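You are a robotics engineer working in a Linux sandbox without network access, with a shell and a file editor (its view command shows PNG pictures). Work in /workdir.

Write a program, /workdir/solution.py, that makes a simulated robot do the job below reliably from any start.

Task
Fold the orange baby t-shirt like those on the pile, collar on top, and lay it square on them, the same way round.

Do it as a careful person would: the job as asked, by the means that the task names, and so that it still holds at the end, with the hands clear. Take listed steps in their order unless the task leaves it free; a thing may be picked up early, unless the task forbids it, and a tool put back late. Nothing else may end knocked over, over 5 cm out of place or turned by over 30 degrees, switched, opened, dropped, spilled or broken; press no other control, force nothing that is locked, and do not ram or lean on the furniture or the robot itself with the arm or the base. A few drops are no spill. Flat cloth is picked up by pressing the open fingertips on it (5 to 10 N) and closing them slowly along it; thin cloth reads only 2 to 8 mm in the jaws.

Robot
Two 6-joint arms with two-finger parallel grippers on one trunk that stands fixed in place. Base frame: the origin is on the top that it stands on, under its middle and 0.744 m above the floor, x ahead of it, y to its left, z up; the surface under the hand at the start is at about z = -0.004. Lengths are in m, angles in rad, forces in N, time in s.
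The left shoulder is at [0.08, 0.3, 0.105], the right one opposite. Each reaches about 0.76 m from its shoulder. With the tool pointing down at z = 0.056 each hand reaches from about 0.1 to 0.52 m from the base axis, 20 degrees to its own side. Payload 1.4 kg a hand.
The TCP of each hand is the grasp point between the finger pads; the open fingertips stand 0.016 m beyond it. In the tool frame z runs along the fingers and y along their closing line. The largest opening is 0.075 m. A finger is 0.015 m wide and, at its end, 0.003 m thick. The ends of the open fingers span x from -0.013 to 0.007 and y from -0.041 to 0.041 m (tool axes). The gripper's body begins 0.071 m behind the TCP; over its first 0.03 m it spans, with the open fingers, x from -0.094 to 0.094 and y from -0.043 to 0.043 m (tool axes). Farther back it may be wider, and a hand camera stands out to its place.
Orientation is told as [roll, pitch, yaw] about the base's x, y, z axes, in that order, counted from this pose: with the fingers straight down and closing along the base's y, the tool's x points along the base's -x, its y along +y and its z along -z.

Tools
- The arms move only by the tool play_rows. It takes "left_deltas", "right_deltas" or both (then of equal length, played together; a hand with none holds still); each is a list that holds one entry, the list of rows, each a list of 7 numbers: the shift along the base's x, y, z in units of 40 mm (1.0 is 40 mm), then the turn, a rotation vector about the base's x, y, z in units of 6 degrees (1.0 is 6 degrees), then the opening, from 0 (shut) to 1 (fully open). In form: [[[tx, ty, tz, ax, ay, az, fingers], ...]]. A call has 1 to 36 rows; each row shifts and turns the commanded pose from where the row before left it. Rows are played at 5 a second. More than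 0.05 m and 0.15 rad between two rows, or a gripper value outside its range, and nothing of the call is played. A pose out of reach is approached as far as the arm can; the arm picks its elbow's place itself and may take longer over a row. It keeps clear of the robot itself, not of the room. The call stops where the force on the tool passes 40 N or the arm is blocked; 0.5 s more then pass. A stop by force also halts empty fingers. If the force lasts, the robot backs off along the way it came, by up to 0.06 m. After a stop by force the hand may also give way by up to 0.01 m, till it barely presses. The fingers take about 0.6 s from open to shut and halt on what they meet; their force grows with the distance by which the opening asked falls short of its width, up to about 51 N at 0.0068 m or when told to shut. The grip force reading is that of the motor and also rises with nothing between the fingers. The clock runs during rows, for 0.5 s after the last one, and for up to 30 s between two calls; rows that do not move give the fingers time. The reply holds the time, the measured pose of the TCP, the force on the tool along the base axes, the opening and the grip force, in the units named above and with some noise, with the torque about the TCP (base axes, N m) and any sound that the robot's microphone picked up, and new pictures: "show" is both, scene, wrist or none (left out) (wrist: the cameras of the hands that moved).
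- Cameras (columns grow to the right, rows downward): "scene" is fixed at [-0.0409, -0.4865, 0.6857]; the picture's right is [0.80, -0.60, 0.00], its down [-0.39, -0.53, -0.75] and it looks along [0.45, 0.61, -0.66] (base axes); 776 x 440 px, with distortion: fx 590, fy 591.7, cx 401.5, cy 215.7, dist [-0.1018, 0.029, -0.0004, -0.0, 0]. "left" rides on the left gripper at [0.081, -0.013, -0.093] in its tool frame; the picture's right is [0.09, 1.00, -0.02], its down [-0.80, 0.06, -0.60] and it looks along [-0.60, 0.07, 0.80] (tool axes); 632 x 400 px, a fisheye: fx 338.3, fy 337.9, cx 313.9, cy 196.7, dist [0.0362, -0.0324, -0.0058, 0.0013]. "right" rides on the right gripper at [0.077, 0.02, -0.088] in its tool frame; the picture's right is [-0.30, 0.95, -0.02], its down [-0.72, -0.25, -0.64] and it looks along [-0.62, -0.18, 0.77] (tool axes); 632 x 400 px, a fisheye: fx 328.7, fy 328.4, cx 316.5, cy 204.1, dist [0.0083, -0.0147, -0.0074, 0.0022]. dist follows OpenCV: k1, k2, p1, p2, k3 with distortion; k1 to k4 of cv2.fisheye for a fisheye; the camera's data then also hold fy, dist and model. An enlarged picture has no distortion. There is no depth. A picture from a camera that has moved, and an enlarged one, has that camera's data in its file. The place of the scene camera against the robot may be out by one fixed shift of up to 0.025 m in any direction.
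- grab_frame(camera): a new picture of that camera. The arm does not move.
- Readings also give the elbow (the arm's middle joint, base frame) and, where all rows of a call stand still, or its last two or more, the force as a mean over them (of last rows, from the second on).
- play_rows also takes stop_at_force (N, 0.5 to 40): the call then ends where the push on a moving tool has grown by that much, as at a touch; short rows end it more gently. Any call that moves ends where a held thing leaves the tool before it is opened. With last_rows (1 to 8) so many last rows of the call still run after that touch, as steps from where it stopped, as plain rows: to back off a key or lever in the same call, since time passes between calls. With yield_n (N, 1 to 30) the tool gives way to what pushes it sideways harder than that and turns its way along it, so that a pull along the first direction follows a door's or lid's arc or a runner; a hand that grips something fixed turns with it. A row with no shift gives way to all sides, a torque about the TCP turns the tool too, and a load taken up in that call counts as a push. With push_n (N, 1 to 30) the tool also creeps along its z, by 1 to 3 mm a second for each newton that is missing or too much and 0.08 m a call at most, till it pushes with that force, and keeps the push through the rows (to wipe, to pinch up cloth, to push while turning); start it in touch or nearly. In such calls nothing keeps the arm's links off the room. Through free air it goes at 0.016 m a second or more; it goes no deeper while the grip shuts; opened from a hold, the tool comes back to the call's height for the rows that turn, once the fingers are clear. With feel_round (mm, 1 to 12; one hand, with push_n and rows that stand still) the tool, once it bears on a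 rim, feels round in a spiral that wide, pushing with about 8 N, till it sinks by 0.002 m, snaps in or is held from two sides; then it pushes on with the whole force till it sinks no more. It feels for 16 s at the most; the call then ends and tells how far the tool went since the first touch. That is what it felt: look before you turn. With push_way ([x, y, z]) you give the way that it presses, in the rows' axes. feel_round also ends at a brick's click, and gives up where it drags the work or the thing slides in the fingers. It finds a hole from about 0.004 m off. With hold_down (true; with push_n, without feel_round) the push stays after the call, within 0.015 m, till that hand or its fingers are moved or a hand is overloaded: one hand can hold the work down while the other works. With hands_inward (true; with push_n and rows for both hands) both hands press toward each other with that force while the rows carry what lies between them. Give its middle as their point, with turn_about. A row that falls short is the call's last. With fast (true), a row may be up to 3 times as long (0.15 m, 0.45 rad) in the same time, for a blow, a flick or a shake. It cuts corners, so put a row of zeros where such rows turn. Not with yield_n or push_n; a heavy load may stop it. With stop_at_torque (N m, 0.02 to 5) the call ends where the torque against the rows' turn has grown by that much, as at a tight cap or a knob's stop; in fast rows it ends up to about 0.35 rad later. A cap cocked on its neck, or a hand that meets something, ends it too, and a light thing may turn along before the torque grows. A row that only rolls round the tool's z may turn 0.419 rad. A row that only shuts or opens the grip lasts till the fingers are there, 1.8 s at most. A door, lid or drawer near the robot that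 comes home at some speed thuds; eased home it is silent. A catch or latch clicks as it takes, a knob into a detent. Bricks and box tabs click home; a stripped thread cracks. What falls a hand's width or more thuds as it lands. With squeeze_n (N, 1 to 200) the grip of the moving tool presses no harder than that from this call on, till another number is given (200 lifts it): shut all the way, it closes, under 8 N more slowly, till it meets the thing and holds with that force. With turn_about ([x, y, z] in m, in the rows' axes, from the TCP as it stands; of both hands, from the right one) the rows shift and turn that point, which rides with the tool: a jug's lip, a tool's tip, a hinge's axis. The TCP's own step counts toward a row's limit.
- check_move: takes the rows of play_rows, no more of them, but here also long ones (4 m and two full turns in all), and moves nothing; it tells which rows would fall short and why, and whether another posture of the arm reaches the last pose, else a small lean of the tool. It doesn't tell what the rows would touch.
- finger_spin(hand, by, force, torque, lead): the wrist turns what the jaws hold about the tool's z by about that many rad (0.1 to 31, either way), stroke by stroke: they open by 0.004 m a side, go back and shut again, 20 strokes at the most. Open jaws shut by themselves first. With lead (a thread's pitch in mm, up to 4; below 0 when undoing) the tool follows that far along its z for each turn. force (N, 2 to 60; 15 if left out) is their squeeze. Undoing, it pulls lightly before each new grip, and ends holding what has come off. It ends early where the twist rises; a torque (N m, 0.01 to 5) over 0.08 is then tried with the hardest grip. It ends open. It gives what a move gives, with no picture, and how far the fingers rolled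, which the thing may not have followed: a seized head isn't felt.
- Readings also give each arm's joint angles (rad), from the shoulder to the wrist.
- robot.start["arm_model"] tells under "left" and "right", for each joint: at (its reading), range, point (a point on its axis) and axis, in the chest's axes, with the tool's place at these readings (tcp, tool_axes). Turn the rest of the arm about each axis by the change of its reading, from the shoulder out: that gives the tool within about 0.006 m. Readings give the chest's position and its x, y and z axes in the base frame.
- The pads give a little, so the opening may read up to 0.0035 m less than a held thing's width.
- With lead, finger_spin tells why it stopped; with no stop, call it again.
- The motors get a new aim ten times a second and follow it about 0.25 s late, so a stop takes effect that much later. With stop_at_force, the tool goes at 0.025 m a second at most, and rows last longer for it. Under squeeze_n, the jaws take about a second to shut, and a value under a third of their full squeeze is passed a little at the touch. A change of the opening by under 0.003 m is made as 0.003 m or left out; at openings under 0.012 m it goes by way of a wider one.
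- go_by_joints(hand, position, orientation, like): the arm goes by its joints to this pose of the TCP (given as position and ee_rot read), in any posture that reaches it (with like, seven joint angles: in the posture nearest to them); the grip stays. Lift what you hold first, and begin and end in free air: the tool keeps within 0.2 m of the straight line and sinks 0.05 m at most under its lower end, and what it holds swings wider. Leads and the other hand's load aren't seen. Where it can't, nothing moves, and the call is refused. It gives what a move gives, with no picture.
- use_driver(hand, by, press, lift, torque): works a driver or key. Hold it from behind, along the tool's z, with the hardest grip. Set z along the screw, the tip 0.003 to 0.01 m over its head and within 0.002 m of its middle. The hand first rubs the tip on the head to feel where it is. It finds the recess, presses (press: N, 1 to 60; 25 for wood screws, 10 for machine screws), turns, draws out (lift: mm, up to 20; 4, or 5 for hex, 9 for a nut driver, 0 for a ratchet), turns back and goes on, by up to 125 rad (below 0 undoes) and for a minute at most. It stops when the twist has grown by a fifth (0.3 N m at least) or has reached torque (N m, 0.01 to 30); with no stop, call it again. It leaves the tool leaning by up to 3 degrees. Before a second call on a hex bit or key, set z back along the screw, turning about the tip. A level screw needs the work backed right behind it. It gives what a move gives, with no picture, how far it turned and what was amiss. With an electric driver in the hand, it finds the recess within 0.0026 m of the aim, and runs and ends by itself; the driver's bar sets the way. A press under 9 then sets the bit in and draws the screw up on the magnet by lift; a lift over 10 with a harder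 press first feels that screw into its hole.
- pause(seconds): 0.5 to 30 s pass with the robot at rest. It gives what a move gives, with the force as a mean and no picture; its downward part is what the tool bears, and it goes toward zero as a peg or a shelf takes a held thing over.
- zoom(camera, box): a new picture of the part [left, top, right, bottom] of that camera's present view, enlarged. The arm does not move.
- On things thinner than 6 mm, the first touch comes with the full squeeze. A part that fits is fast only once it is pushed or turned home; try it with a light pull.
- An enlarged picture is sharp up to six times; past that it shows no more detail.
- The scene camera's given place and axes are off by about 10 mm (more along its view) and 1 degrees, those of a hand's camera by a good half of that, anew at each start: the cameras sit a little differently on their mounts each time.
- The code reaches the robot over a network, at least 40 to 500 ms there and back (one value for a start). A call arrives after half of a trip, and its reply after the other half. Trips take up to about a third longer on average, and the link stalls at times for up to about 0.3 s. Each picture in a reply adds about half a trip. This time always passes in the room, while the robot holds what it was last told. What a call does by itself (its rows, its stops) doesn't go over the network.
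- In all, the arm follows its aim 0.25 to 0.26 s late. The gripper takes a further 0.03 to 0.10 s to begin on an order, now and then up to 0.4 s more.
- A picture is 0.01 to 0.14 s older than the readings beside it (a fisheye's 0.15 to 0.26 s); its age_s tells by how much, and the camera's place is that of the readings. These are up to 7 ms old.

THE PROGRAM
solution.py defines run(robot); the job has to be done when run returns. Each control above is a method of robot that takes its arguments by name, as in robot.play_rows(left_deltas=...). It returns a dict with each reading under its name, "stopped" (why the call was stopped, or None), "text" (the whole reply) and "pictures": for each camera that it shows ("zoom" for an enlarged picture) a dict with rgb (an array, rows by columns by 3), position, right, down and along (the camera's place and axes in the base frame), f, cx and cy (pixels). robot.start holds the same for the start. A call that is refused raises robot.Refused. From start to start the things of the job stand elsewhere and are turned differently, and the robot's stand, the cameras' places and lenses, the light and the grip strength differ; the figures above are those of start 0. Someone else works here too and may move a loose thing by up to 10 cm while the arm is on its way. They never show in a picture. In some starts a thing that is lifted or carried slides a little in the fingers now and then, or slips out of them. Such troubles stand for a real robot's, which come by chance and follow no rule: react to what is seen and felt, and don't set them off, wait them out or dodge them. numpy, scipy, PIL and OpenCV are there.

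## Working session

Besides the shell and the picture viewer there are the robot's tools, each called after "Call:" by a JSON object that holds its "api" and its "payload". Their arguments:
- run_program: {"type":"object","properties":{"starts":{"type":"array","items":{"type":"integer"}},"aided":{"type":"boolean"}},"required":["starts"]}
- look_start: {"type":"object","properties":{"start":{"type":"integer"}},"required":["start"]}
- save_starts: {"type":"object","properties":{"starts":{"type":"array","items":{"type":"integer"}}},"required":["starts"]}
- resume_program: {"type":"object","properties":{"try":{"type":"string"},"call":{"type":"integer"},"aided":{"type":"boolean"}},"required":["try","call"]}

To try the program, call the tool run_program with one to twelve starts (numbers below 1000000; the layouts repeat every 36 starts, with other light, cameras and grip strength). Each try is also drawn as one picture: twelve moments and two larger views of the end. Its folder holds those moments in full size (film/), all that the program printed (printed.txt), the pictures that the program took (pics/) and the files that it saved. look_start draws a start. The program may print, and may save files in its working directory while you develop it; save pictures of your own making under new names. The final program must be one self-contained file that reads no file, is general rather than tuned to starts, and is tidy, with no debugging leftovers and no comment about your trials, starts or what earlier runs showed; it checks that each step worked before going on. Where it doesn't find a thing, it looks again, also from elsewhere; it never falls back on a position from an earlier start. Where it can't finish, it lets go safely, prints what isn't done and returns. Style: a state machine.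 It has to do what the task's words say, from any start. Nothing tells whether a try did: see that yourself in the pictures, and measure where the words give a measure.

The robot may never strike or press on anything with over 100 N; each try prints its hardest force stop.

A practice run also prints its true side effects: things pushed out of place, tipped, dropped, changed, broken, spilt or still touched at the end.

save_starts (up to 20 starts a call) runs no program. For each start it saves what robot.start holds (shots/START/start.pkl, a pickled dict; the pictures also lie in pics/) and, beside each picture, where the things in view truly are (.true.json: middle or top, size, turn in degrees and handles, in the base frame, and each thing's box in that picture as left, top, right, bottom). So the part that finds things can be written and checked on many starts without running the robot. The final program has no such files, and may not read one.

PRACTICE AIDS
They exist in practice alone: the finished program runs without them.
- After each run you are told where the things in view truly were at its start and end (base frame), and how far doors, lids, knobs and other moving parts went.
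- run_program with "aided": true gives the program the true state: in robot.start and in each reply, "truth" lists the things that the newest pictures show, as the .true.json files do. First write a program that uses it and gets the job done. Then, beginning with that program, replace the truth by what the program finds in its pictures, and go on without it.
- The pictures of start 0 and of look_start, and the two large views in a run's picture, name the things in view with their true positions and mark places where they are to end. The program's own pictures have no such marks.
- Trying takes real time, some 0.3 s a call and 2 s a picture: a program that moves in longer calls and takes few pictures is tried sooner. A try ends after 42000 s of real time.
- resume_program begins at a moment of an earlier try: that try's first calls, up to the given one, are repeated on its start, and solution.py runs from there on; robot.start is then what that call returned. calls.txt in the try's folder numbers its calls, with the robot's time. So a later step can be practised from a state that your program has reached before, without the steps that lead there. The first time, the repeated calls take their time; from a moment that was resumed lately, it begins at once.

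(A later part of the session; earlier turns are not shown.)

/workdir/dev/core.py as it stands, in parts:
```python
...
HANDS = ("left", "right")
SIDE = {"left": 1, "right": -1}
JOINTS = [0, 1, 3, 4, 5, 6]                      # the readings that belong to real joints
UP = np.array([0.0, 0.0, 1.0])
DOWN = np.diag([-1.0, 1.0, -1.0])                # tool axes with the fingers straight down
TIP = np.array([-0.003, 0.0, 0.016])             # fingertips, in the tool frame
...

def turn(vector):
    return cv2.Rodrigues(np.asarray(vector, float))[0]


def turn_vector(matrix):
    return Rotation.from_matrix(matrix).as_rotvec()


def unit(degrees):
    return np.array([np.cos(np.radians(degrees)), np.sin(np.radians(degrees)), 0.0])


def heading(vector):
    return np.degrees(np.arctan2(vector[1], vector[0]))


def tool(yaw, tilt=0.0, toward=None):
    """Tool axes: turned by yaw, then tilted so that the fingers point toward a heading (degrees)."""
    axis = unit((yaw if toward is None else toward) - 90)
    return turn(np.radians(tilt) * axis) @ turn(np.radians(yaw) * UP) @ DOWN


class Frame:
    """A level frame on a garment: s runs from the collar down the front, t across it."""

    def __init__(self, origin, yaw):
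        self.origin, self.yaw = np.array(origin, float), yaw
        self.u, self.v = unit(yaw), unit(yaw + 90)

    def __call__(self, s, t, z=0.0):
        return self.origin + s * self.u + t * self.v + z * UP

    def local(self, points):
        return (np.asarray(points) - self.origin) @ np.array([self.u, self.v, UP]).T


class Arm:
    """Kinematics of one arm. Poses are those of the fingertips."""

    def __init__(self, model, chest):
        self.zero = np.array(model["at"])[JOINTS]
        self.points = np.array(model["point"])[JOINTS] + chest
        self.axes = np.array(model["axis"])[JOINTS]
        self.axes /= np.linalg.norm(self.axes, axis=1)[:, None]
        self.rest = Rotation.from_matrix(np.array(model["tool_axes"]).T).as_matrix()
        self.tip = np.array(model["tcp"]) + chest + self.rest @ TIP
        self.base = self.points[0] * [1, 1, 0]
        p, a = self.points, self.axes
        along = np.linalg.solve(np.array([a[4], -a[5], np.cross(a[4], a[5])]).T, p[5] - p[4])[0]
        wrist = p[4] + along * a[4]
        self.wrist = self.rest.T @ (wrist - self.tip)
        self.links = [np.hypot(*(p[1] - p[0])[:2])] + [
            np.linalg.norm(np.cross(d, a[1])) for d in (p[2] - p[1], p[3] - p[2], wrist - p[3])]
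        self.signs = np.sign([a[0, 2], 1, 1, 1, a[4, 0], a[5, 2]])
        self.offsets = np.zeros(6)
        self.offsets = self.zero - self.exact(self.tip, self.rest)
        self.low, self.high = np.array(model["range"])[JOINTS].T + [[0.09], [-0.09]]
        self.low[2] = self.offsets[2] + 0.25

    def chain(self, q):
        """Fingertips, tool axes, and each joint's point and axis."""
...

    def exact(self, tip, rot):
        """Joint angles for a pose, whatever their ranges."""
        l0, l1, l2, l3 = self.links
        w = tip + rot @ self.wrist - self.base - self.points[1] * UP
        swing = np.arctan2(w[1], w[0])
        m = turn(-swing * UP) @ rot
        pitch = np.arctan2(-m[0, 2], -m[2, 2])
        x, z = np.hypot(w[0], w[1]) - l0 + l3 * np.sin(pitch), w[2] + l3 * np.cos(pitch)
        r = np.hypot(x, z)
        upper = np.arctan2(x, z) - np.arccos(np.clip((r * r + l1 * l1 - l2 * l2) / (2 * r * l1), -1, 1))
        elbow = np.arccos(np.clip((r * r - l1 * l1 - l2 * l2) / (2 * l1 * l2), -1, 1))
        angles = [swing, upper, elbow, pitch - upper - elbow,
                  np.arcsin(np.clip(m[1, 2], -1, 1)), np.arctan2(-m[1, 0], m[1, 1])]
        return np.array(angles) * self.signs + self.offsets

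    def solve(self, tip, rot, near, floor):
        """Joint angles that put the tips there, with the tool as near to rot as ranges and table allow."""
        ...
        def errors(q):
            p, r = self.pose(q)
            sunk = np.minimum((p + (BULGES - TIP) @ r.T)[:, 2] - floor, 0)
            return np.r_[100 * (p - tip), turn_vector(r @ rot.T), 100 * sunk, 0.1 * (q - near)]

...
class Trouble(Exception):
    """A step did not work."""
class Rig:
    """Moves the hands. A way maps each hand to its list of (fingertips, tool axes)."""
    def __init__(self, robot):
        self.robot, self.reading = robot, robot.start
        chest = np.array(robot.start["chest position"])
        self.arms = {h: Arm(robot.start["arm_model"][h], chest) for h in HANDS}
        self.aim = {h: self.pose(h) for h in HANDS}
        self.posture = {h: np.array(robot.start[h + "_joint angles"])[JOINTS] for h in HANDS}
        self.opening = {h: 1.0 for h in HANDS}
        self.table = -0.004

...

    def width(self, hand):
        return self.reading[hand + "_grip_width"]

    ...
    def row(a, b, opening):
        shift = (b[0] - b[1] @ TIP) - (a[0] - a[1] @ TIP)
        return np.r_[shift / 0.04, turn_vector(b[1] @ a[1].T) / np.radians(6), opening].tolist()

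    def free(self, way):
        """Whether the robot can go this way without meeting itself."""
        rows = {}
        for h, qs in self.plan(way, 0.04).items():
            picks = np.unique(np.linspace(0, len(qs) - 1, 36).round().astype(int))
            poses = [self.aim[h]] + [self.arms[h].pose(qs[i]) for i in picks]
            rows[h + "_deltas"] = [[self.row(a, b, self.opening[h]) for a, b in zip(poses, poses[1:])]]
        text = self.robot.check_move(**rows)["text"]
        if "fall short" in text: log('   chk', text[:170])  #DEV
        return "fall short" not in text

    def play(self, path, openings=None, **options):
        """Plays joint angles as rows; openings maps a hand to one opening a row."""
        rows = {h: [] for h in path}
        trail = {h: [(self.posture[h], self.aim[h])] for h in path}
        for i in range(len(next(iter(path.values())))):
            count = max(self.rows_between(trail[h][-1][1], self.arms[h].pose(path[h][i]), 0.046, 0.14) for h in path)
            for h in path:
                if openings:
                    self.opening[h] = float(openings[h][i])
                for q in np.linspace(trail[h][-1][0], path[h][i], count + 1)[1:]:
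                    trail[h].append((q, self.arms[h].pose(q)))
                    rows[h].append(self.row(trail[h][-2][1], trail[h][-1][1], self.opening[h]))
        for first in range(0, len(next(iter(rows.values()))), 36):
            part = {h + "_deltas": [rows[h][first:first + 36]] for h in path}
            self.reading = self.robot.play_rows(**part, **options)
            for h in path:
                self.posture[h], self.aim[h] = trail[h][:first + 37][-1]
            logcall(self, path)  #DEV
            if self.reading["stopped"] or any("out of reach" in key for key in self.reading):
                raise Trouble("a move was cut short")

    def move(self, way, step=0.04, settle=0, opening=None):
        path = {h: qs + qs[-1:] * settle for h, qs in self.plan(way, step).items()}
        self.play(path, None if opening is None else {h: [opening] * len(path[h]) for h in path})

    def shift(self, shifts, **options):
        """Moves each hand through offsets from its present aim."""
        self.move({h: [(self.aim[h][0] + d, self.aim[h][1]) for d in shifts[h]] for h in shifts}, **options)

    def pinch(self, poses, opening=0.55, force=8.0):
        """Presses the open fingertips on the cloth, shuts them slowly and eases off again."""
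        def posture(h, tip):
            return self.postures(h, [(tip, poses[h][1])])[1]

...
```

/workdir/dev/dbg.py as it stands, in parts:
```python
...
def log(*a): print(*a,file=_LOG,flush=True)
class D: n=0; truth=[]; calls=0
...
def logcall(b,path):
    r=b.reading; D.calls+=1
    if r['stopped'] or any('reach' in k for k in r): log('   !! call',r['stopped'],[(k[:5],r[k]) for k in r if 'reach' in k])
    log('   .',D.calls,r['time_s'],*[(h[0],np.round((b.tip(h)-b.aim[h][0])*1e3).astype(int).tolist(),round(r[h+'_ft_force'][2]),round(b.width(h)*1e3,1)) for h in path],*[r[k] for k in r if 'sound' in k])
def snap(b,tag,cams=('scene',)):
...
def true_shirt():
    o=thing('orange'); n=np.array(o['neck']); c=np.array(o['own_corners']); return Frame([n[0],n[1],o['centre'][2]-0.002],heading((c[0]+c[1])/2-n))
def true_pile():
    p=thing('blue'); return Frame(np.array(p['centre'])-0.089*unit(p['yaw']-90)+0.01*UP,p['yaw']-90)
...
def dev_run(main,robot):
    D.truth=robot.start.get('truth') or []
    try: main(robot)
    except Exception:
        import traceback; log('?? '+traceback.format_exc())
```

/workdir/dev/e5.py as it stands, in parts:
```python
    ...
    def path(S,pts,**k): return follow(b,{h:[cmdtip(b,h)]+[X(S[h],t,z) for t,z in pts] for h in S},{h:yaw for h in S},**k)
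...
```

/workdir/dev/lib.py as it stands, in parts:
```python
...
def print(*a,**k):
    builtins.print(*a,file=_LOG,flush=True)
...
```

View /workdir/dev/m.png

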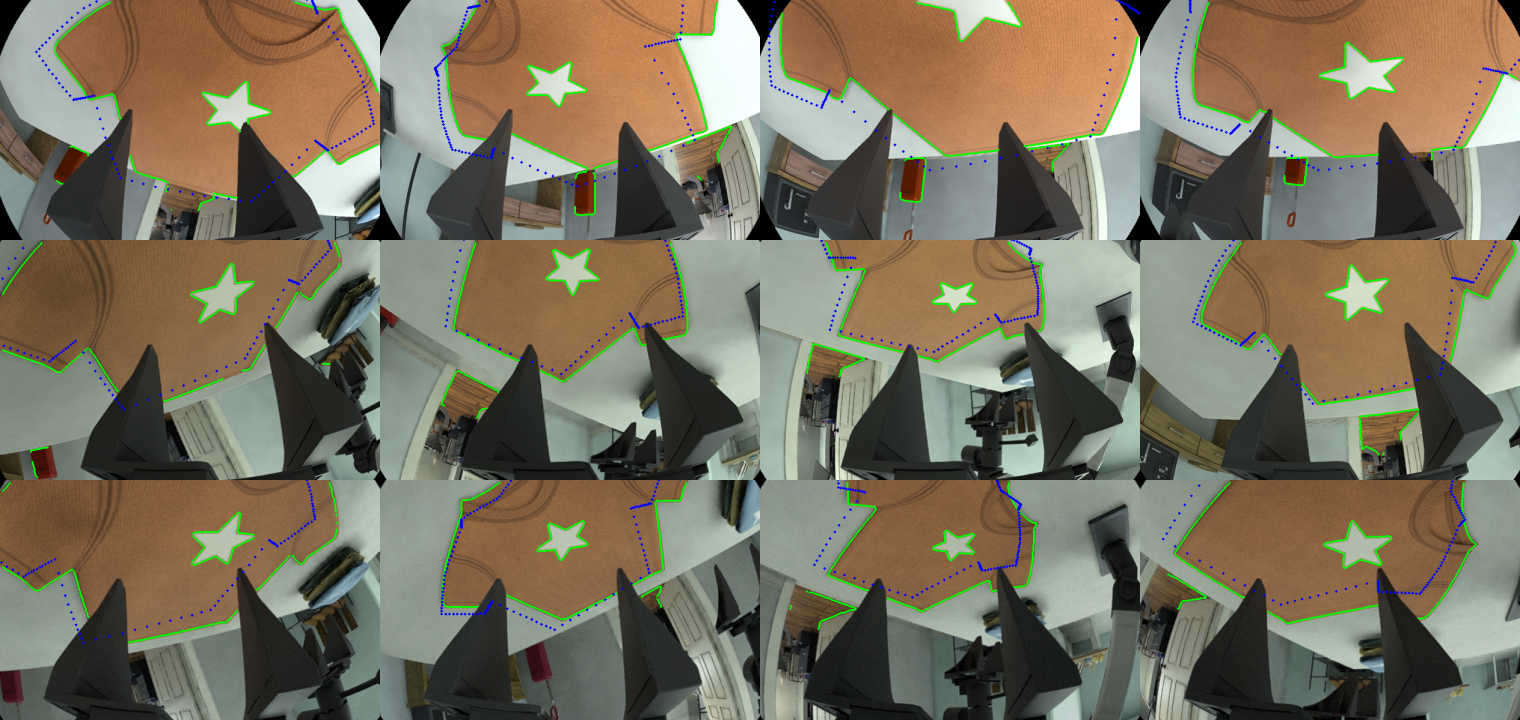

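```bash
cd /workdir; cat > dev/vis.py <<'E'


# ---------------------------------------------------------------- seeing

_HALF = np.array([[0.343, 0.135], [0.128, 0.133], [0.141, 0.168], [0.073, 0.209],
                  [0.027, 0.128], [-0.004, 0.052], [-0.012, 0.044]])
OUTLINE = np.vstack([_HALF, [[0.001, 0.0]], _HALF[::-1] * [1, -1]])   # the flat shirt, as (s, t)
STAR_AT = 0.115                                                        # s of the print on its front
_ANGLES = np.pi + np.arange(10) * np.pi / 5
STAR = np.tile([0.040, 0.018], 5)[:, None] * np.c_[np.cos(_ANGLES), np.sin(_ANGLES)]


def polygon_distance(points, polygon):
    """Distance of points from an anticlockwise polygon (below 0 inside), and its outward normal there."""
    sides = np.roll(polygon, -1, 0) - polygon
    gaps = points[:, None, :2] - polygon
    gaps = gaps - np.clip((gaps * sides).sum(2) / (sides * sides).sum(1), 0, 1)[..., None] * sides
    nearest = (gaps * gaps).sum(2).argmin(1)
    gaps = gaps[np.arange(len(points)), nearest]
    normals = (sides[:, ::-1] * [1, -1] / np.hypot(*sides.T)[:, None])[nearest]
    return np.copysign(np.hypot(*gaps.T), (gaps * normals).sum(1)), normals


class Picture:
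    """A hand camera's picture, with its colours sorted and the camera's place and axes."""

    def __init__(self, data):
        self.place = np.array(data["position"], float)
        self.axes = Rotation.from_matrix(np.array([data["right"], data["down"], data["along"]]).T).as_matrix()
        self.matrix = np.array([[data["f"], 0, data["cx"]], [0, data.get("fy", data["f"]), data["cy"]], [0, 0, 1.0]])
        self.fisheye = data.get("model") == "fisheye"
        self.dist = np.array(data.get("dist", np.zeros(5)), float)
        self.rgb = data["rgb"]  #DEV
        image = cv2.GaussianBlur(data["rgb"].astype(np.float32), (0, 0), 0.8) + 3
        light = image.mean(2)
        white = np.median(image[light > np.percentile(light, 93)], axis=0)
        for _ in range(2):
            tint = np.log(image / white)
            neutral = (np.ptp(tint, axis=2) < 0.2) & (tint.mean(2) > -0.5)
            white = np.median(image[neutral], axis=0) if neutral.any() else white
        red, green, blue = np.moveaxis(np.log(image / white), 2, 0)
        self.light = (image / white).mean(2)
        self.warmth = red - blue
        orange = (self.warmth > 0.5) & (red - green > 0.22) & (green - blue > 0.08) & (self.light > 0.12)
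        self.orange = cv2.morphologyEx(orange.astype(np.uint8), cv2.MORPH_OPEN, np.ones((3, 3)))
        self.blue = ((self.warmth < -0.22) & (blue > green) & (self.light > 0.25)).astype(np.uint8)
        self.pale = ((abs(self.warmth) < 0.25) & (self.light > 0.55)).astype(np.uint8)

    def rays(self, pixels):
        """Unit rays in the camera's axes."""
        undistort = cv2.fisheye.undistortPoints if self.fisheye else cv2.undistortPoints
        flat = undistort(np.asarray(pixels, float).reshape(-1, 1, 2), self.matrix, self.dist).reshape(-1, 2)
        rays = np.c_[flat, np.ones(len(flat))]
        return rays / np.linalg.norm(rays, axis=1)[:, None]

    def ground(self, pixels, height):
        """Where pixels lie on a level plane."""
        rays = self.rays(pixels) @ self.axes.T
        return self.place + rays * ((height - self.place[2]) / np.minimum(rays[:, 2], -0.05))[:, None]

    def pixels(self, points):
        local = ((np.asarray(points, float) - self.place) @ self.axes).reshape(-1, 1, 3)
        local[..., 2] = np.maximum(local[..., 2], 0.25 * np.hypot(local[..., 0], local[..., 1]) + 1e-6)
        project = cv2.fisheye.projectPoints if self.fisheye else cv2.projectPoints
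        return project(local, np.zeros(3), np.zeros(3), self.matrix, self.dist)[0].reshape(*np.shape(points)[:-1], 2)

    def starred(self, mask, height):
        """The patch of a mask that bears the star: its rim's and the star's pixels, and the star's frame."""
        contours, tree = cv2.findContours(mask, cv2.RETR_CCOMP, cv2.CHAIN_APPROX_NONE)
        best = (0.006, None)
        for contour, links in zip(contours, tree[0] if contours else []):
            if links[3] < 0 or len(contour) < 40:
                continue
            points = self.ground(contour[:, 0], height)
            m = cv2.moments((points[:, :2] * 1000).astype(np.float32))
            size = np.sqrt(m["m00"] / cv2.contourArea((STAR * 1000).astype(np.float32)))
            if not 0.6 < size < 1.5:
                continue
            middle = np.array([m["m10"], m["m01"], 0]) / m["m00"] / 1000 + height * UP
            spokes = (points - middle)[:, :2] @ [1, 1j]
            star = Frame(middle, np.degrees(np.angle(-np.sum(spokes ** 5 / abs(spokes) ** 3))) / 5)
            misfit = np.std(polygon_distance(star.local(points) / size, STAR)[0])
            if misfit < best[0]:
                best = (misfit, (contours[links[3]][:, 0], contour[:, 0], star))
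        return best[1]

    def beside_table(self, pixels):
        """Those of the pixels that border on the bare table."""
        near = cv2.dilate(self.pale, np.ones((7, 7)))
        near[:4] = near[-4:] = near[:, :4] = near[:, -4:] = 0
        return pixels[near[pixels[:, 1], pixels[:, 0]] > 0]


def sight_flat_shirt(picture, height):
    """The camera's place and axes in the flat shirt's frame, with their weights, or None."""
    found = picture.starred(picture.orange, height)
    if found is None:
        return None
    rim, star_rim, star = found
    rim = picture.beside_table(rim)[::4]
    if len(rim) < 60:
        return None
    frames = [Frame(star.origin - STAR_AT * unit(yaw), yaw) for yaw in star.yaw + 72 * np.arange(-2, 3)]
    points = picture.ground(rim, height)
    frame = min(frames, key=lambda f: np.minimum(abs(polygon_distance(f.local(points), OUTLINE)[0]), 0.04).mean())
    place, axes = frame.local(picture.place), turn(-np.radians(frame.yaw) * UP) @ picture.axes
    rays = picture.rays(np.vstack([rim, star_rim[::3]]))
    for scale in np.geomspace(0.03, 0.002, 22):
        d = rays @ axes.T
        d[:, 2] = np.minimum(d[:, 2], -0.1)
        arm = -d * (place[2] / d[:, 2:])
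        gap, normal = (np.concatenate(part) for part in zip(
            polygon_distance((place + arm)[:len(rim)], OUTLINE),
            polygon_distance((place + arm)[len(rim):], STAR + [STAR_AT, 0])))
        normal = np.c_[normal, -(normal * d[:, :2]).sum(1) / d[:, 2]]
        slope = np.c_[np.cross(arm, normal), normal]
        weight = 1 / (1 + (gap / scale) ** 2) / (scale ** 2 + 1e-4 * (slope[:, :3] ** 2).sum(1))
        info = slope.T @ (slope * weight[:, None])
        step = np.linalg.solve(info + np.diag([200.0] * 3 + [5e3] * 3), -slope.T @ (weight * gap))
        place, axes = place + step[3:], turn(step[:3]) @ axes
    return dict(place=place, axes=axes, info=info, fit=np.mean(abs(gap[:len(rim)]) < 0.004),
                points=(place + arm)[:len(rim)], star=(place + arm)[len(rim):])
E
cat > dev/cal1.py <<'E'
import sys,pickle,glob,itertools,warnings,time; warnings.simplefilter('ignore')
exec(open('dev/core.py').read()+open('dev/vis.py').read()); np.set_printoptions(precision=1,suppress=True,linewidth=170)
V=[];t0=time.time(); im=np.full((800,950,3),255,np.uint8)
for f in sorted(glob.glob('runs/008_*/*_v_*.pkl')):
    d=pickle.load(open(f,'rb')); c=Picture(d['pic']); h='left' if 'left' in f else 'right'
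    o=[t for t in d['truth'] if 'orange' in t['name']][0]; C=np.array(o['own_corners']); n=np.array(o['neck']); F=Frame([*n[:2],o['centre'][2]+.001],heading((C[0]+C[1])/2-n))
    s=sight_flat_shirt(c,F.origin[2])
    if s is None: print('-',end=' '); continue
    print(round(s['fit'],2),end=' ')
    if s['fit']<.8: continue
    for p in np.vstack([s['points'],s['star']]): cv2.circle(im,(int(475+p[1]*2000),int(60+p[0]*2000)),0,(0,0,0),-1)
    V.append(dict(s,f=f,h=h,F=F,cp=c.place,ca=c.axes,r=d['r']))
for P in(OUTLINE,STAR+[STAR_AT,0]): cv2.polylines(im,[(P[:,::-1]*2000+[475,60]).astype(np.int32)],True,(0,0,255))
cv2.imwrite('dev/m.png',im); print(time.time()-t0)
for v in V: v['F']=(v['F'].origin,v['F'].yaw)
pickle.dump(V,open('dev/pnp.pkl','wb'))
for key,g in itertools.groupby(V,lambda v:(v['f'].split('/')[1],v['h'])):
    X=[]
    for v in g:
        F=Frame(*v['F']); A=turn(np.radians(F.yaw)*UP)@v['axes']; E=A@v['ca'].T; tcp=np.array(v['r'][v['h']+'_position']); q=np.array(v['r'][v['h']+'_joint angles'])
        Z=turn(UP*q[0]*(1 if v['h']=='left' else -1)); X.append(np.r_[np.degrees(Z@turn_vector(E)),1e3*Z@(F(*v['place'])+E@(tcp-v['cp'])-tcp)])
    print(key,len(X),np.mean(X,0),np.std(X,0))
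E
python3 dev/cal1.py
```

```text
0.74 - 0.76 - 0.76 0.83 0.69 0.92 0.85 0.9 0.88 0.69 0.74 0.87 - - 0.7 - 0.7 0.92 0.82 0.87 0.86 - 0.92 0.88 0.87 0.73 0.87 - - 0.63 0.44 - 0.71 0.73 - 0.84 0.82 - 0.71 0.97 - 0.73 0.87 0.74 0.3 0.81 0.82 0.65 0.82 - 0.67 - 0.65 0.9 0.76 0.86 0.86 - 0.92 0.85 0.88 0.61 0.71 - 0.7 0.88 0.91 0.71 0.8 0.81 0.82 0.69 0.95 0.91 - 0.93 0.88 0.76 0.73 0.83 - 0.74 - 0.73 0.78 - 0.98 0.74 0.17 0.83 0.91 - 0.83 0.9 0.74 - 0.76 - 0.71 0.82 0.83 0.77 - 0.68 0.93 0.79 0.73 - 0.91 0.84 - 0.69 0.75 0.65 0.69 0.71 - 0.65 0.83 0.61 0.92 0.74 0.32 0.82 0.73 0.9 0.69 0.71 0.77 - 0.87 0.84 0.72 0.71 0.93 0.71 - 0.89 0.83 0.69 0.71 0.71 - - 0.71 - 0.4 1.0 0.78 0.36 0.81 0.46 0.89 0.9 0.44 0.42 0.82 - 0.78 0.71 0.74 0.91 0.79 0.77 0.72 0.73 0.89 0.77 0.73 0.71 0.87 0.81 0.73 0.74 0.85 0.78 0.71 0.75 - 0.75 0.87 0.62 0.93 0.78 0.78 0.81 0.84 0.87 0.89 0.83 15.17910122871399
('008_start10', 'right') 6 [-1.  -1.2  0.8 -5.9  2.3 -4.3] [0.7 0.9 0.4 2.4 2.7 3.5]
('008_start10', 'left') 8 [ 0.9 -1.2 -0.2 -3.  -1.5 -3.6] [0.5 0.6 0.5 1.1 1.6 1.4]
('008_start17', 'right') 5 [ -2.5   3.3  -1.6  -9.1 -11.  -18. ] [0.7 0.9 0.6 1.9 4.3 3.6]
('008_start17', 'left') 8 [ 1.7 -2.3  1.8 -2.5  1.3 -0.3] [0.5 0.5 0.6 1.7 1.5 2. ]
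('008_start34', 'right') 8 [-0.8  2.   0.7 -9.4 -6.3 -5.5] [0.3 1.  0.5 2.2 2.3 4.5]
('008_start34', 'left') 6 [ -0.9   4.9   2.8 -14.5  16.2  -7.7] [0.5 0.8 0.8 3.  3.8 4.4]
('008_start4', 'right') 5 [ -0.8   1.    0.  -11.6  -2.5  -1. ] [0.4 0.9 0.7 1.6 3.7 4.5]
('008_start4', 'left') 4 [ -2.1  -6.2  -0.2  11.1 -17.3   0.6] [0.3 0.5 0.5 5.7 4.4 2.7]
('008_start5', 'right') 5 [-1.4 -1.   1.2 -8.7  1.8  2.4] [0.5 0.9 0.6 3.4 2.8 3.9]
('008_start5', 'left') 5 [ -0.4   2.9   0.6  -2.   12.2 -15.7] [0.4 1.  0.6 2.5 3.9 3.8]
('008_start6', 'right') 4 [  1.    1.    0.9 -18.6  -0.9   0.6] [0.9 0.9 0.3 3.5 4.  2.9]
('008_start6', 'left') 8 [ 0.6 -1.5  0.4 -3.   1.6 -1.6] [0.4 0.8 0.6 2.8 3.5 2.8]
```

View /workdir/dev/m.png

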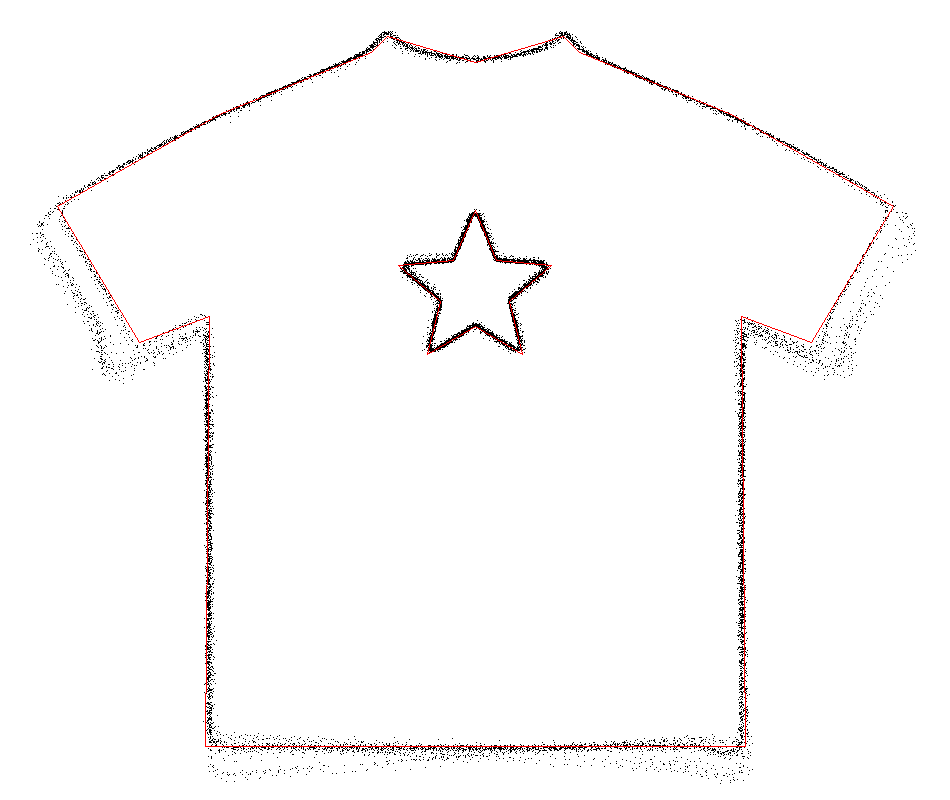

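```bash
cd /workdir; cat > dev/cal0.py <<'E'
import sys,pickle,glob,itertools,warnings,time; warnings.simplefilter('ignore')
exec(open('dev/core.py').read()+open('dev/vis.py').read()); np.set_printoptions(precision=1,suppress=True,linewidth=170)
T=np.array([.352,.135,.136,.135,.158,.184,.084,.221,.027,.128,-.004,.054,-.014,.044,-.004,.026,0,.115,.040,.018])
def make(T):
    h=T[:16].reshape(-1,2); return np.vstack([h,[[T[16],0]],h[::-1]*[1,-1]]),T[17],np.tile(T[18:],5)[:,None]*np.c_[np.cos(_ANGLES),np.sin(_ANGLES)]
C=[Picture(pickle.load(open(f,'rb'))['pic']) for f in sorted(glob.glob('runs/008_*/*_v_*.pkl'))[::2]]
for it in range(7):
    OUTLINE,STAR_AT,STAR=make(T); H=np.diag(np.full(len(T),1e4)); H[1,1]=H[16,16]=1e14; g=np.zeros(len(T)); fits=[]
    for c in C:
        s=sight_flat_shirt(c,-.003)
        if not s or s['fit']<.6: continue
        fits.append(s['fit'])
        def res(T):
            O,a,S=make(T); return [np.concatenate(p) for p in zip(polygon_distance(s['points'],O),polygon_distance(s['star'],S+[a,0]))]
        r,n=res(T); J=np.array([(res(T+1e-6*e)[0]-r)/1e-6 for e in np.eye(len(T))]).T.clip(-2,2); arm=np.vstack([s['points'],s['star']])-s['place']
        n=np.c_[n,-(n*arm[:,:2]).sum(1)/arm[:,2]]; K=np.c_[np.cross(arm,n),n]; w=(1/(1+(r/.002)**2)/.002**2)[:,None]
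        J=J-K@np.linalg.solve(K.T@(K*w),K.T@(J*w)); H+=J.T@(J*w); g+=J.T@(w[:,0]*r)
    T=T-np.linalg.solve(H,g)
    if it>4: print(len(fits),round(np.median(fits),3),T*1e3)
E
python3 dev/cal0.py
```

```text
81 0.989 [351.5 135.  137.2 136.9 159.  178.8  80.7 225.2  38.3 152.6  -4.3  56.5 -14.1  46.9  -3.7  30.    0.  118.   41.5  18.5]
81 0.988 [351.5 135.  137.1 136.9 159.  178.7  80.7 225.2  38.7 153.4  -4.4  56.4 -14.2  46.8  -3.8  30.2   0.  117.9  41.5  18.5]
```

```bash
cd /workdir; python3 - <<'E'
s=open('dev/vis.py').read()
a=s.index('_HALF = '); e=s.index('def polygon_distance')
s=s[:a]+'''_HALF = np.array([[0.3515, 0.135], [0.137, 0.137], [0.159, 0.179], [0.081, 0.225],
                  [0.039, 0.153], [-0.004, 0.056], [-0.014, 0.047], [-0.004, 0.030]])
OUTLINE = np.vstack([_HALF, [[0.0, 0.0]], _HALF[::-1] * [1, -1]])     # the flat shirt, as (s, t)
STAR_AT = 0.118                                                        # s of the print on its front
_ANGLES = np.pi + np.arange(10) * np.pi / 5
STAR = np.tile([0.0415, 0.0185], 5)[:, None] * np.c_[np.cos(_ANGLES), np.sin(_ANGLES)]


'''+s[e:]
open('dev/vis.py','w').write(s)
s=open('dev/cal1.py').read().replace("print('-',end=' '); ","").replace("    print(round(s['fit'],2),end=' ')\n",""); open('dev/cal1.py','w').write(s)
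E
python3 dev/cal1.py; cat > dev/cal2.py <<'E'
import sys,pickle,glob,itertools,warnings,time; warnings.simplefilter('ignore')
exec(open('dev/core.py').read()+open('dev/vis.py').read()); np.set_printoptions(precision=2,suppress=True,linewidth=170)
from scipy.optimize import minimize; from scipy.linalg import block_diag
V=pickle.load(open('dev/pnp.pkl','rb')); G=[]
def twist(axes,pts,p): return np.vstack([axes.T,np.cross(axes,p-pts).T])
for key,g in itertools.groupby(V,lambda v:(v['f'].split('/')[1],v['h'])):
    st=pickle.load(open(f'runs/{key[0]}/log.pkl','rb'))['start']; h=key[1]; arm=Arm(st['arm_model'][h],np.array(st['chest position'])); o=[]
    for v in g:
        F=Frame(*v['F']); Z=turn(np.radians(F.yaw)*UP); q=np.array(v['r'][h+'_joint angles'])[JOINTS]; tip,R,P,A=arm.chain(q); cp=v['cp']
        y=np.r_[turn_vector(Z@v['axes']@v['ca'].T),F(*v['place'])-cp]; Z6=block_diag(Z,Z); C=Z6@np.linalg.inv(v['info']+np.eye(6))@Z6.T
        J=twist(A,P,cp); tr=lambda M: np.vstack([0*M,M])
        ms=[(1.5,(P[1]+P[2])/2,2),(1.0,(P[2]+P[3])/2,3),(.45,(P[3]+P[4])/2,4),(.4,tip+R@(arm.wrist+[0,0,.03]),5),(.6,tip+R@[-.03,0,-.1],6)]
        tau=sum(-9.8*m*np.cross(A,c-P)[:,2]*(np.arange(6)<n) for m,c,n in ms)
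        M=np.c_[J,twist(R.T,cp,cp),tr(R),twist(np.eye(3),arm.base,cp),tr(np.eye(3)),J*tau]
        K=np.c_[np.r_[0,0,0,F(*v['place'])-F(0,0)],np.r_[0,0,0,F.u],np.r_[0,0,0,UP],(J*tau)[:,1:5]]
        o.append((y,C,J,M,K,tip-cp,np.linalg.norm(tip-R@TIP-v['r'][h+'_position'])))
    G.append((key,o))
print('fk err',np.mean([a[6] for k,o in G for a in o]))
def sds(x): e=np.exp(x); return np.r_[e[:6],[e[6]]*3,[e[7]]*3,[e[8]]*3,[e[9]]*3,0,e[10],e[10],e[11],e[11],0],e[12:18],e[18]
def cov(x,o):
    s,n,k=sds(x); M=np.vstack([a[3] for a in o]); N=block_diag(*[k*k*a[1]+(a[2]*n*n)@a[2].T for a in o]); return M,s,(M*s*s)@M.T+N
def nll(x,show=0):
    Cs=[cov(x,o)[2] for k,o in G]; W=[np.linalg.inv(c) for c in Cs]; Y=[np.concatenate([a[0] for a in o]) for k,o in G]; K=[np.vstack([a[4] for a in o]) for k,o in G]
    b=np.linalg.solve(sum(k.T@w@k for k,w in zip(K,W)),sum(k.T@w@y for k,w,y in zip(K,W,Y)))
    if show:
        print('scale,ds,dz,compl',b*1e3)
        for (key,o),w,y,k in zip(G,W,Y,K):
            M,s,_=cov(x,o); th=s*s*(M.T@w@(y-k@b)); r=(y-k@b-M@th).reshape(-1,6); tipe=r[:,3:]+np.cross(r[:,:3],[a[5] for a in o])
            print(key[0][9:],key[1][0],len(o),np.degrees(th[:6]).round(1),np.degrees(th[6:9]).round(1),(th[9:12]*1e3).round(),'res',np.degrees(r[:,:3].std(0)),tipe.std(0)*1e3)
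    return sum((y-k@b)@w@(y-k@b)+np.linalg.slogdet(c)[1] for c,w,y,k in zip(Cs,W,Y,K))/2
x=np.log([.01]*3+[.04]*3+[.01,.003,.003,.002,.001,.01]+[.002]*3+[.005]*3+[1]); x=minimize(nll,x,method='L-BFGS-B',options=dict(maxiter=40)).x
print(np.exp(x)*1e3); nll(x,1)
E
python3 dev/cal2.py
```

```text
15.302942991256714
('008_start10', 'right') 12 [-0.6  0.2  1.8 -6.3 -0.1  3. ] [0.4 0.2 0.4 2.9 2.6 1.3]
('008_start10', 'left') 12 [ 1.4 -0.4 -0.4 -1.5 -0.6  1.2] [0.6 0.5 0.2 2.3 1.6 1.5]
('008_start17', 'right') 12 [ -2.3   4.1  -0.9  -8.3 -15.   -9.9] [0.7 0.3 0.3 3.5 1.4 2.1]
('008_start17', 'left') 13 [ 2.2 -1.8  1.6 -2.2  1.3  3.8] [0.6 0.4 0.4 1.7 3.7 1.7]
('008_start34', 'right') 14 [-0.8  2.7  1.1 -8.6 -8.1  0.4] [0.2 0.2 0.2 3.6 3.2 2.5]
('008_start34', 'left') 12 [ -1.1   6.1   1.9 -13.4  19.7  -2.4] [0.4 0.4 0.2 4.9 1.3 4.5]
('008_start4', 'right') 12 [-1.   2.4  0.8 -8.4 -5.8  8.3] [0.4 0.3 0.3 4.9 2.3 2.3]
('008_start4', 'left') 12 [ -1.8  -5.5  -0.8   9.9 -13.4  10.3] [0.4 0.3 0.3 3.8 3.9 3.9]
('008_start5', 'right') 14 [-1.1  0.2  1.5 -7.9  0.1 10.1] [0.3 0.5 0.3 3.5 4.  1.5]
('008_start5', 'left') 10 [ -0.3   3.9  -0.1  -2.   16.4 -10.5] [0.2 0.3 0.2 2.6 3.  2.2]
('008_start6', 'right') 16 [  1.    1.8   1.4 -15.    1.3   7.3] [0.4 0.3 0.5 8.  5.4 3.4]
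('008_start6', 'left') 15 [ 1.1 -0.1 -0.5 -1.7  3.   5.2] [0.5 0.3 0.2 2.1 1.5 1.5]
fk err 0.0004326846771013486
[  0.34   3.54   8.03  49.51  24.57  18.1    9.27   4.49  10.08   7.09   0.01   0.05   2.56   1.24   0.02   1.17   1.86   3.18 467.94]
scale,ds,dz,compl [30.87  8.87 -1.56  0.75  2.41  3.65 18.82]
10 r 12 [ 0.   0.1  0.2 -0.9 -0.8 -1.2] [-0.2 -0.3 -0.3] [ 2. -2. -3.] res [0.14 0.2  0.33] [1.24 0.54 0.48]
10 l 12 [ 0.   0.1  0.6 -0.5 -0.1 -0.3] [-0.4 -1.   0.2] [ 1. -4.  1.] res [0.09 0.12 0.19] [0.41 0.62 0.49]
17 r 12 [0.  0.1 0.1 3.9 1.6 0.9] [-0.7 -0.7  0.2] [-1.  2.  2.] res [0.15 0.17 0.27] [0.93 0.6  0.59]
17 l 13 [ 0.   0.1  0.4 -1.8  2.3  1.3] [-0.2 -1.  -0.3] [ 3. -0.  1.] res [0.2  0.13 0.25] [0.49 0.76 0.72]
34 r 14 [ 0.  -0.1 -0.6  2.8 -0.  -0.6] [ 0.  -0.2 -0.2] [ 4.  1. -0.] res [0.14 0.11 0.25] [0.76 0.7  0.34]
34 l 12 [ 0.  -0.2  0.5  5.3 -1.2  1.8] [-0.3 -0.6 -0.4] [ 0. -3. -2.] res [0.14 0.1  0.17] [0.79 1.   0.7 ]
4 r 12 [ 0.   0.  -0.1  2.1 -0.4 -0.1] [-0.1 -0.8 -0.1] [ 2.  4. -8.] res [0.1  0.12 0.23] [0.75 0.66 0.43]
4 l 12 [-0.  -0.1 -0.6 -5.  -2.7 -0.4] [-0.1 -0.6  0.1] [-8.  3.  0.] res [0.18 0.17 0.13] [0.95 0.59 0.73]
5 r 14 [-0.   0.1 -0.2 -0.5 -1.  -1.2] [ 0.4 -0.4 -0.3] [ 2. -2. -9.] res [0.14 0.19 0.24] [0.84 0.56 0.42]
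5 l 10 [ 0.  -0.1  0.5  2.9 -0.7  0.3] [ 0.5  0.1 -0.1] [-9.  3.  8.] res [0.08 0.15 0.2 ] [0.62 0.83 0.4 ]
6 r 16 [-0.  -0.1 -0.   1.5 -2.1 -0.8] [-0.1 -0.7 -0.3] [13.  4. -6.] res [0.18 0.11 0.29] [0.77 0.66 0.67]
6 l 15 [ 0.  -0.   0.1 -0.2  0.2 -0.3] [-0.1 -0.9  0.1] [-1. -1. -1.] res [0.13 0.1  0.2 ] [0.83 0.84 0.41]
```

```bash
cd /workdir
python3 - <<'E'
s=open('dev/vis.py').read()
a=s.index('_HALF = '); e=s.index('def polygon_distance')
s=s[:a]+'''_HALF = np.array([[0.362, 0.139], [0.141, 0.141], [0.164, 0.184], [0.083, 0.232],
                  [0.040, 0.158], [-0.0045, 0.058], [-0.0145, 0.048], [-0.004, 0.031]])
OUTLINE = np.vstack([_HALF, [[0.0, 0.0]], _HALF[::-1] * [1, -1]])     # the flat shirt, as (s, t)
STAR_AT = 0.1216                                                       # s of the print on its front
_ANGLES = np.pi + np.arange(10) * np.pi / 5
STAR = np.tile([0.0428, 0.0191], 5)[:, None] * np.c_[np.cos(_ANGLES), np.sin(_ANGLES)]


'''+s[e:]
s=s.replace('''    def __init__(self, data):
        self.place = np.array(data["position"], float)
        self.axes = Rotation.from_matrix(np.array([data["right"], data["down"], data["along"]]).T).as_matrix()
''','''    def __init__(self, data, pose=None):
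        self.place, self.axes = pose or camera_pose(data)
''')
s+='''

def calibrate(arms, sights, table):
    """Fits the arms' errors and the shirt's frame and size to sights of it. None if they disagree."""
    spread = np.r_[ARM_ERRORS, ARM_ERRORS, 1.0, 1.0, 0.008, 3.0, 0.025]
    first = sights[0]
    place, axes = arms[first["hand"]].camera(first["motors"])
    yaw = heading((axes @ first["axes"].T)[:, 0])
    prior = np.r_[np.zeros(36), Frame(place, yaw)(*-first["place"])[:2], table, np.radians(yaw), 1.0]
    x = prior.copy()
    for _ in range(5):
        for i, hand in enumerate(HANDS):
            arms[hand].set_errors(x[18 * i:18 * i + 18])
        origin, spin, size = x[36:39], turn(x[39] * UP), x[40]
        info, pull, misfit = np.diag(spread ** -2.0), (prior - x) / spread ** 2, []
        for sight in sights:
            arm, at = arms[sight["hand"]], 18 * HANDS.index(sight["hand"])
            place, axes = arm.camera(sight["motors"])
            _, rot, points, hinges = arm.chain(arm.true_angles(sight["motors"]))
            seen = spin @ sight["place"]
            gap = np.r_[turn_vector(spin @ sight["axes"] @ axes.T), origin + size * seen - place]
            slope = np.zeros((6, len(x)))
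            for column, about, through in ((at, hinges, points), (at + 6, rot.T, place),
                                           (at + 12, np.eye(3), arm.base), (39, -UP[None], origin)):
                slope[:, column:column + len(about)] = np.c_[about, np.cross(about, place - through)].T
            slope[3:, at + 9:at + 12], slope[3:, at + 15:at + 18] = rot, np.eye(3)
            slope[3:, 36:39], slope[3:, 40] = -np.eye(3), -seen
            both, play = np.kron(np.eye(2), spin), 0.0025 * slope[:, at:at + 6]
            weight = np.linalg.inv(0.25 * both @ np.linalg.inv(sight["info"] + np.eye(6)) @ both.T + play @ play.T)
            info, pull = info + slope.T @ weight @ slope, pull + slope.T @ weight @ gap
            misfit.append(gap @ weight @ gap)
        x = x + np.linalg.solve(info, pull)
    log('calib', np.round(misfit), 'size', round(size, 3), *[np.degrees(x[a:a + 6]).round(1) for a in (0, 18)])  #DEV
    if max(misfit) > 60:
        return None
    return Frame(origin, heading(spin[:, 0])), size
'''
open('dev/vis.py','w').write(s)

s=open('dev/core.py').read()
s=s.replace('''

def turn(vector):''','''FLEX = np.array([0.0, 0.00075, 0.0024, 0.0037, 0.018, 0.0])           # rad / N m, unseen by the motors
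# likely errors of an arm: six joint zeros, its camera's turn and shift, its foot's turn and shift
ARM_ERRORS = np.r_[0.004, 0.005, 0.009, 0.05, 0.03, 0.025, np.repeat([0.01, 0.0045, 0.009, 0.006], 3)]


def turn(vector):''',1)
s=s.replace('''class Frame:''','''def camera_pose(data):
    axes = Rotation.from_matrix(np.array([data["right"], data["down"], data["along"]]).T).as_matrix()
    return np.array(data["position"], float), axes


class Frame:''')
s=s.replace('''    """Kinematics of one arm. Poses are those of the fingertips."""

    def __init__(self, model, chest):''','''    """Kinematics of one arm. Poses are those of the fingertips; q are true joint angles, not the motors'."""

    def __init__(self, model, chest, picture):''')
a=s.index('        self.offsets = np.zeros(6)'); e=s.index('    def exact(')
s=s[:a]+'''        place, axes = camera_pose(picture)
        self.lens, self.lens_axes = self.rest.T @ (place - self.tip), self.rest.T @ axes
        self.ranges = np.array(model["range"])[JOINTS].T + [[0.09], [-0.09]]
        self.offsets = np.zeros(6)
        self.set_errors(np.zeros(18))
        self.offsets = self.zero - self.exact(self.tip, self.rest)
        self.ranges[0, 2] = self.offsets[2] + 0.25           # the elbow stays a little bent
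        self.set_errors(np.zeros(18))

    def set_errors(self, errors):
        self.errors = errors
        self.low, self.high = self.ranges + errors[:6]
        self.foot_turn = turn(errors[12:15])
        self.foot_shift = self.base + errors[15:18] - self.foot_turn @ self.base

    def chain(self, q, as_read=False):
        """Fingertips, tool axes, and each joint's point and axis."""
        rot, shift = (np.eye(3), np.zeros(3)) if as_read else (self.foot_turn, self.foot_shift)
        points, axes = [], []
        for point, axis, angle in zip(self.points, self.axes, q - self.zero):
            points.append(rot @ point + shift)
            axes.append(rot @ axis)
            step = turn(axis * angle)
            shift = shift + rot @ (point - step @ point)
            rot = rot @ step
        return rot @ self.tip + shift, rot @ self.rest, np.array(points), np.array(axes)

    def pose(self, q):
        return self.chain(q)[:2]

    def slack(self, q):
        """How far the joints stand from their motors: zero errors, and flex under the arm's weight."""
        tip, _, points, axes = self.chain(q)
        ends = np.vstack([points, tip])
        torques = np.zeros(6)
        for link, weight in enumerate([15.0, 10.0, 4.5, 4.0, 6.0], 1):
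            torques[:link + 1] -= weight * np.cross(axes, ends[link:link + 2].mean(0) - points)[:link + 1, 2]
        return self.errors[:6] + FLEX * torques

    def true_angles(self, motors):
        return motors + self.slack(motors)

    def command(self, q):
        """The pose to tell the robot, so that its joints come to stand at q."""
        return self.chain(q - self.slack(q), as_read=True)[:2]

    def camera(self, motors):
        tip, rot = self.pose(self.true_angles(motors))
        return tip + rot @ (self.lens + self.errors[9:12]), rot @ turn(self.errors[6:9]) @ self.lens_axes

'''+s[e:]
s=s.replace('''        w = tip + rot @ self.wrist - self.base''','''        tip, rot = self.foot_turn.T @ (tip - self.foot_shift), self.foot_turn.T @ rot
        w = tip + rot @ self.wrist - self.base''')
a=s.index('        self.arms = {h: Arm('); e=s.index('    def width(')
s=s[:a]+'''        self.arms = {h: Arm(robot.start["arm_model"][h], chest, robot.start["pictures"][h]) for h in HANDS}
        self.posture, self.command = {}, {}
        self.start_from_readings(HANDS)
        self.opening = {h: 1.0 for h in HANDS}
        self.table = -0.004

    def start_from_readings(self, hands):
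        for h in hands:
            rot = Rotation.from_euler("xyz", self.reading[h + "_ee_rot"]).as_matrix() @ DOWN
            self.command[h] = np.array(self.reading[h + "_position"]) + rot @ TIP, rot
            self.posture[h] = self.arms[h].true_angles(self.motors(h))

    def motors(self, hand):
        return np.array(self.reading[hand + "_joint angles"])[JOINTS]

    def aim(self, hand):
        return self.arms[hand].pose(self.posture[hand])

    def tip(self, hand):
        return self.arms[hand].pose(self.arms[hand].true_angles(self.motors(hand)))[0]

'''+s[e:]
s=s.replace("poses = [self.aim[h]] + [self.arms[h].pose(qs[i]) for i in picks]","poses = [self.command[h]] + [self.arms[h].command(qs[i]) for i in picks]")
s=s.replace("[(self.posture[h], self.aim[h])]","[(self.posture[h], self.command[h])]").replace("self.arms[h].pose(path[h][i]), 0.046","self.arms[h].command(path[h][i]), 0.046")
a=s.index("                for q in np.linspace(trail"); e=s.index("        for first in range(0")
s=s[:a]+'''                q, (tip, rot) = trail[h][-1]
                goal = self.arms[h].command(path[h][i])
                for f in np.arange(1, count + 1) / count:
                    pose = tip + f * (goal[0] - tip), turn(f * turn_vector(goal[1] @ rot.T)) @ rot
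                    rows[h].append(self.row(trail[h][-1][1], pose, self.opening[h]))
                    trail[h].append((q + f * (path[h][i] - q), pose))
'''+s[e:]
s=s.replace("self.posture[h], self.aim[h] = trail","self.posture[h], self.command[h] = trail").replace("self.aim[h][0] + d, self.aim[h][1]","self.aim(h)[0] + d, self.aim(h)[1]")
s=s.replace('''                raise Trouble("a move was cut short")''','''                self.start_from_readings(path)
                raise Trouble("a move was cut short")''')
s=s.replace('''    def move(self, way, step=0.04, settle=0, opening=None):''','''    def move(self, way, step=0.04, settle=0, opening=None, **options):''').replace("len(path[h]) for h in path})\n","len(path[h]) for h in path}, **options)\n")
s+='''
    def look(self, hand, tip, rot):
        """A picture from the hand's camera at this pose, or None if the hand can't go there."""
        way = {hand: [(tip, rot)]}
        if not self.free(way):
            return None
        self.move(way, step=0.045, settle=2, opening=1.0, show="wrist")
        picture = Picture(self.reading["pictures"][hand], self.arms[hand].camera(self.motors(hand)))
        keep(self, hand, picture)  #DEV
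        return picture
'''
open('dev/core.py','w').write(s)
s=open('dev/dbg.py').read().replace("b.aim[h][0]","b.aim(h)[0]").replace("Frame([n[0],n[1],o['centre'][2]-0.002],heading((c[0]+c[1])/2-n))","Frame(np.r_[n[:2],o['centre'][2]-0.002]-0.009*unit(heading((c[0]+c[1])/2-n)),heading((c[0]+c[1])/2-n))")
s+='''def keep(b,h,p):
    r=b.reading; D.truth=(r.get('truth') or [])+D.truth
    pickle.dump(dict(pic=r['pictures'][h],pose=(p.place,p.axes),table=b.table,truth=r.get('truth'),motors=b.motors(h)),open(f'{D.n:02d}_{D.tag}_{h}.pkl','wb')); cv2.imwrite(f'{D.n:02d}_{D.tag}_{h}.png',p.rgb[:,:,::-1]); D.n+=1
def diff(A,B): return np.round(B.local(A.origin)*1e3).tolist(),round(float(A.yaw-B.yaw),1)
D.tag='v'
'''
open('dev/dbg.py','w').write(s)
E
cat > dev/e12.py <<'E'
def run(robot): dev_run(main,robot)
def park(b,hs): b.move({h:[([0.30,0.28*SIDE[h],0.15],tool(0,10))] for h in hs},step=0.045)
def survey(b):
    star=np.array([0.27,0.03,b.table]); sights=[]
    for h in HANDS[::-1]:
        for yaw,tilt,z in[(-20,15,0.17),(25,0,0.11),(-50,0,0.14),(-110,0,0.12),(-65,25,0.17)]:
            az=heading(star-b.arms[h].base); R=tool(yaw*SIDE[h],tilt,az); p=b.look(h,star+R[:,2]*z/R[2,2]*0.75+UP*z*.25,R)
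            s=p and sight_flat_shirt(p,b.table); log(h,yaw,s and round(s['fit'],2))
            if s and s['fit']>0.8:
                sights.append(dict(s,hand=h,motors=b.motors(h))); star=p.starred(p.orange,b.table)[2].origin
        park(b,[h])
    F,size=calibrate(b.arms,sights,b.table); b.table=F.origin[2]-0.002; log('shirt',diff(F,true_shirt())); return F
def main(robot):
    b=Rig(robot); F=survey(b); P=true_pile(); D.tag='pile'; c=P(.089,0); az=heading(c-b.arms['left'].base)
    for d in(-60,0,60): b.look('left',c+0.11*UP-0.02*unit(az+d),tool(az+d))
    for h in HANDS:
        for p,R in[([.42,-.3,b.table] if h=='right' else P(0.05,0.17)*[1,1,0]+UP*b.table,tool(0))]:
            p=np.array(p); b.move({h:[(p+0.15*UP,R)]}); b.pinch({h:(p,R)}); b.move({h:[(p+0.15*UP,R)]})
E
cat dev/dbg.py dev/core.py dev/vis.py dev/e12.py > solution.py; python3 -c "
import ast;ast.parse(open('solution.py').read())"
```

```text
(no output)
```

Call:
{"api": "run_program", "payload": {"starts": [4], "aided": true}}

```text
start 4: the program ran to its end; ended at 68 s after 40 calls; force stops 0; side effects: none; picture: runs/021_start4/film.png
truly, at the start (base frame, m): orange baby t-shirt middle [0.348, -0.004, -0.006], its own corners (two of the hem, then the upper outer ends) [[0.526, -0.144, -0.006], [0.534, 0.125, -0.004], [0.266, 0.207, -0.005], [0.254, -0.211, -0.005]], the middle of its top edge [0.187, 0.001, -0.006], 100% lying open; folded blue baby t-shirt middle [0.397, 0.419, 0.042], turned 105.0 degrees; folded yellow baby t-shirt middle [0.394, 0.409, 0.022], turned 106.0 degrees; folded green baby t-shirt middle [0.398, 0.416, 0.002], turned 104.0 degrees
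truly, at the end (base frame, m): orange baby t-shirt middle [0.348, -0.004, -0.006], its own corners (two of the hem, then the upper outer ends) [[0.526, -0.144, -0.006], [0.534, 0.125, -0.004], [0.266, 0.207, -0.005], [0.254, -0.211, -0.005]], the middle of its top edge [0.187, 0.001, -0.006], 100% lying open; folded blue baby t-shirt middle [0.397, 0.419, 0.042], turned 105.0 degrees; folded yellow baby t-shirt middle [0.394, 0.409, 0.022], turned 106.0 degrees
```

```bash
cd /workdir; cat > dev/lg.sh <<'E'
for d in $(ls -d /workdir/runs/$1_start${2:-*} | sort -t t -k3 -n); do echo "== ${d##*start}"; grep -v '^   \.\|^  File\|^    \|^$' $d/log.txt | grep -v "${SKIP:-zzzz}" | cut -c1-${W:-190}; done
E
bash dev/lg.sh 021
```

```text
== 4
right -20 1.0
right 25 1.0
right -50 1.0
right -110 1.0
right -65 None
left -20 1.0
left 25 1.0
left -50 0.99
left -110 1.0
left -65 0.16
calib [4. 1. 1. 4. 5. 2. 6. 2.] size 0.947 [ 0.1 -0.1 -0.2 -5.6 -2.8 -0.5] [-0.1  0.  -0.1  2.1  0.6 -0.1]
shirt ([13.0, -3.0, 1.0], -1.0)
shut left w=0.0 off=[ 2. -3. -5.]
shut right w=0.0 off=[ 0. -1. -1.]
```

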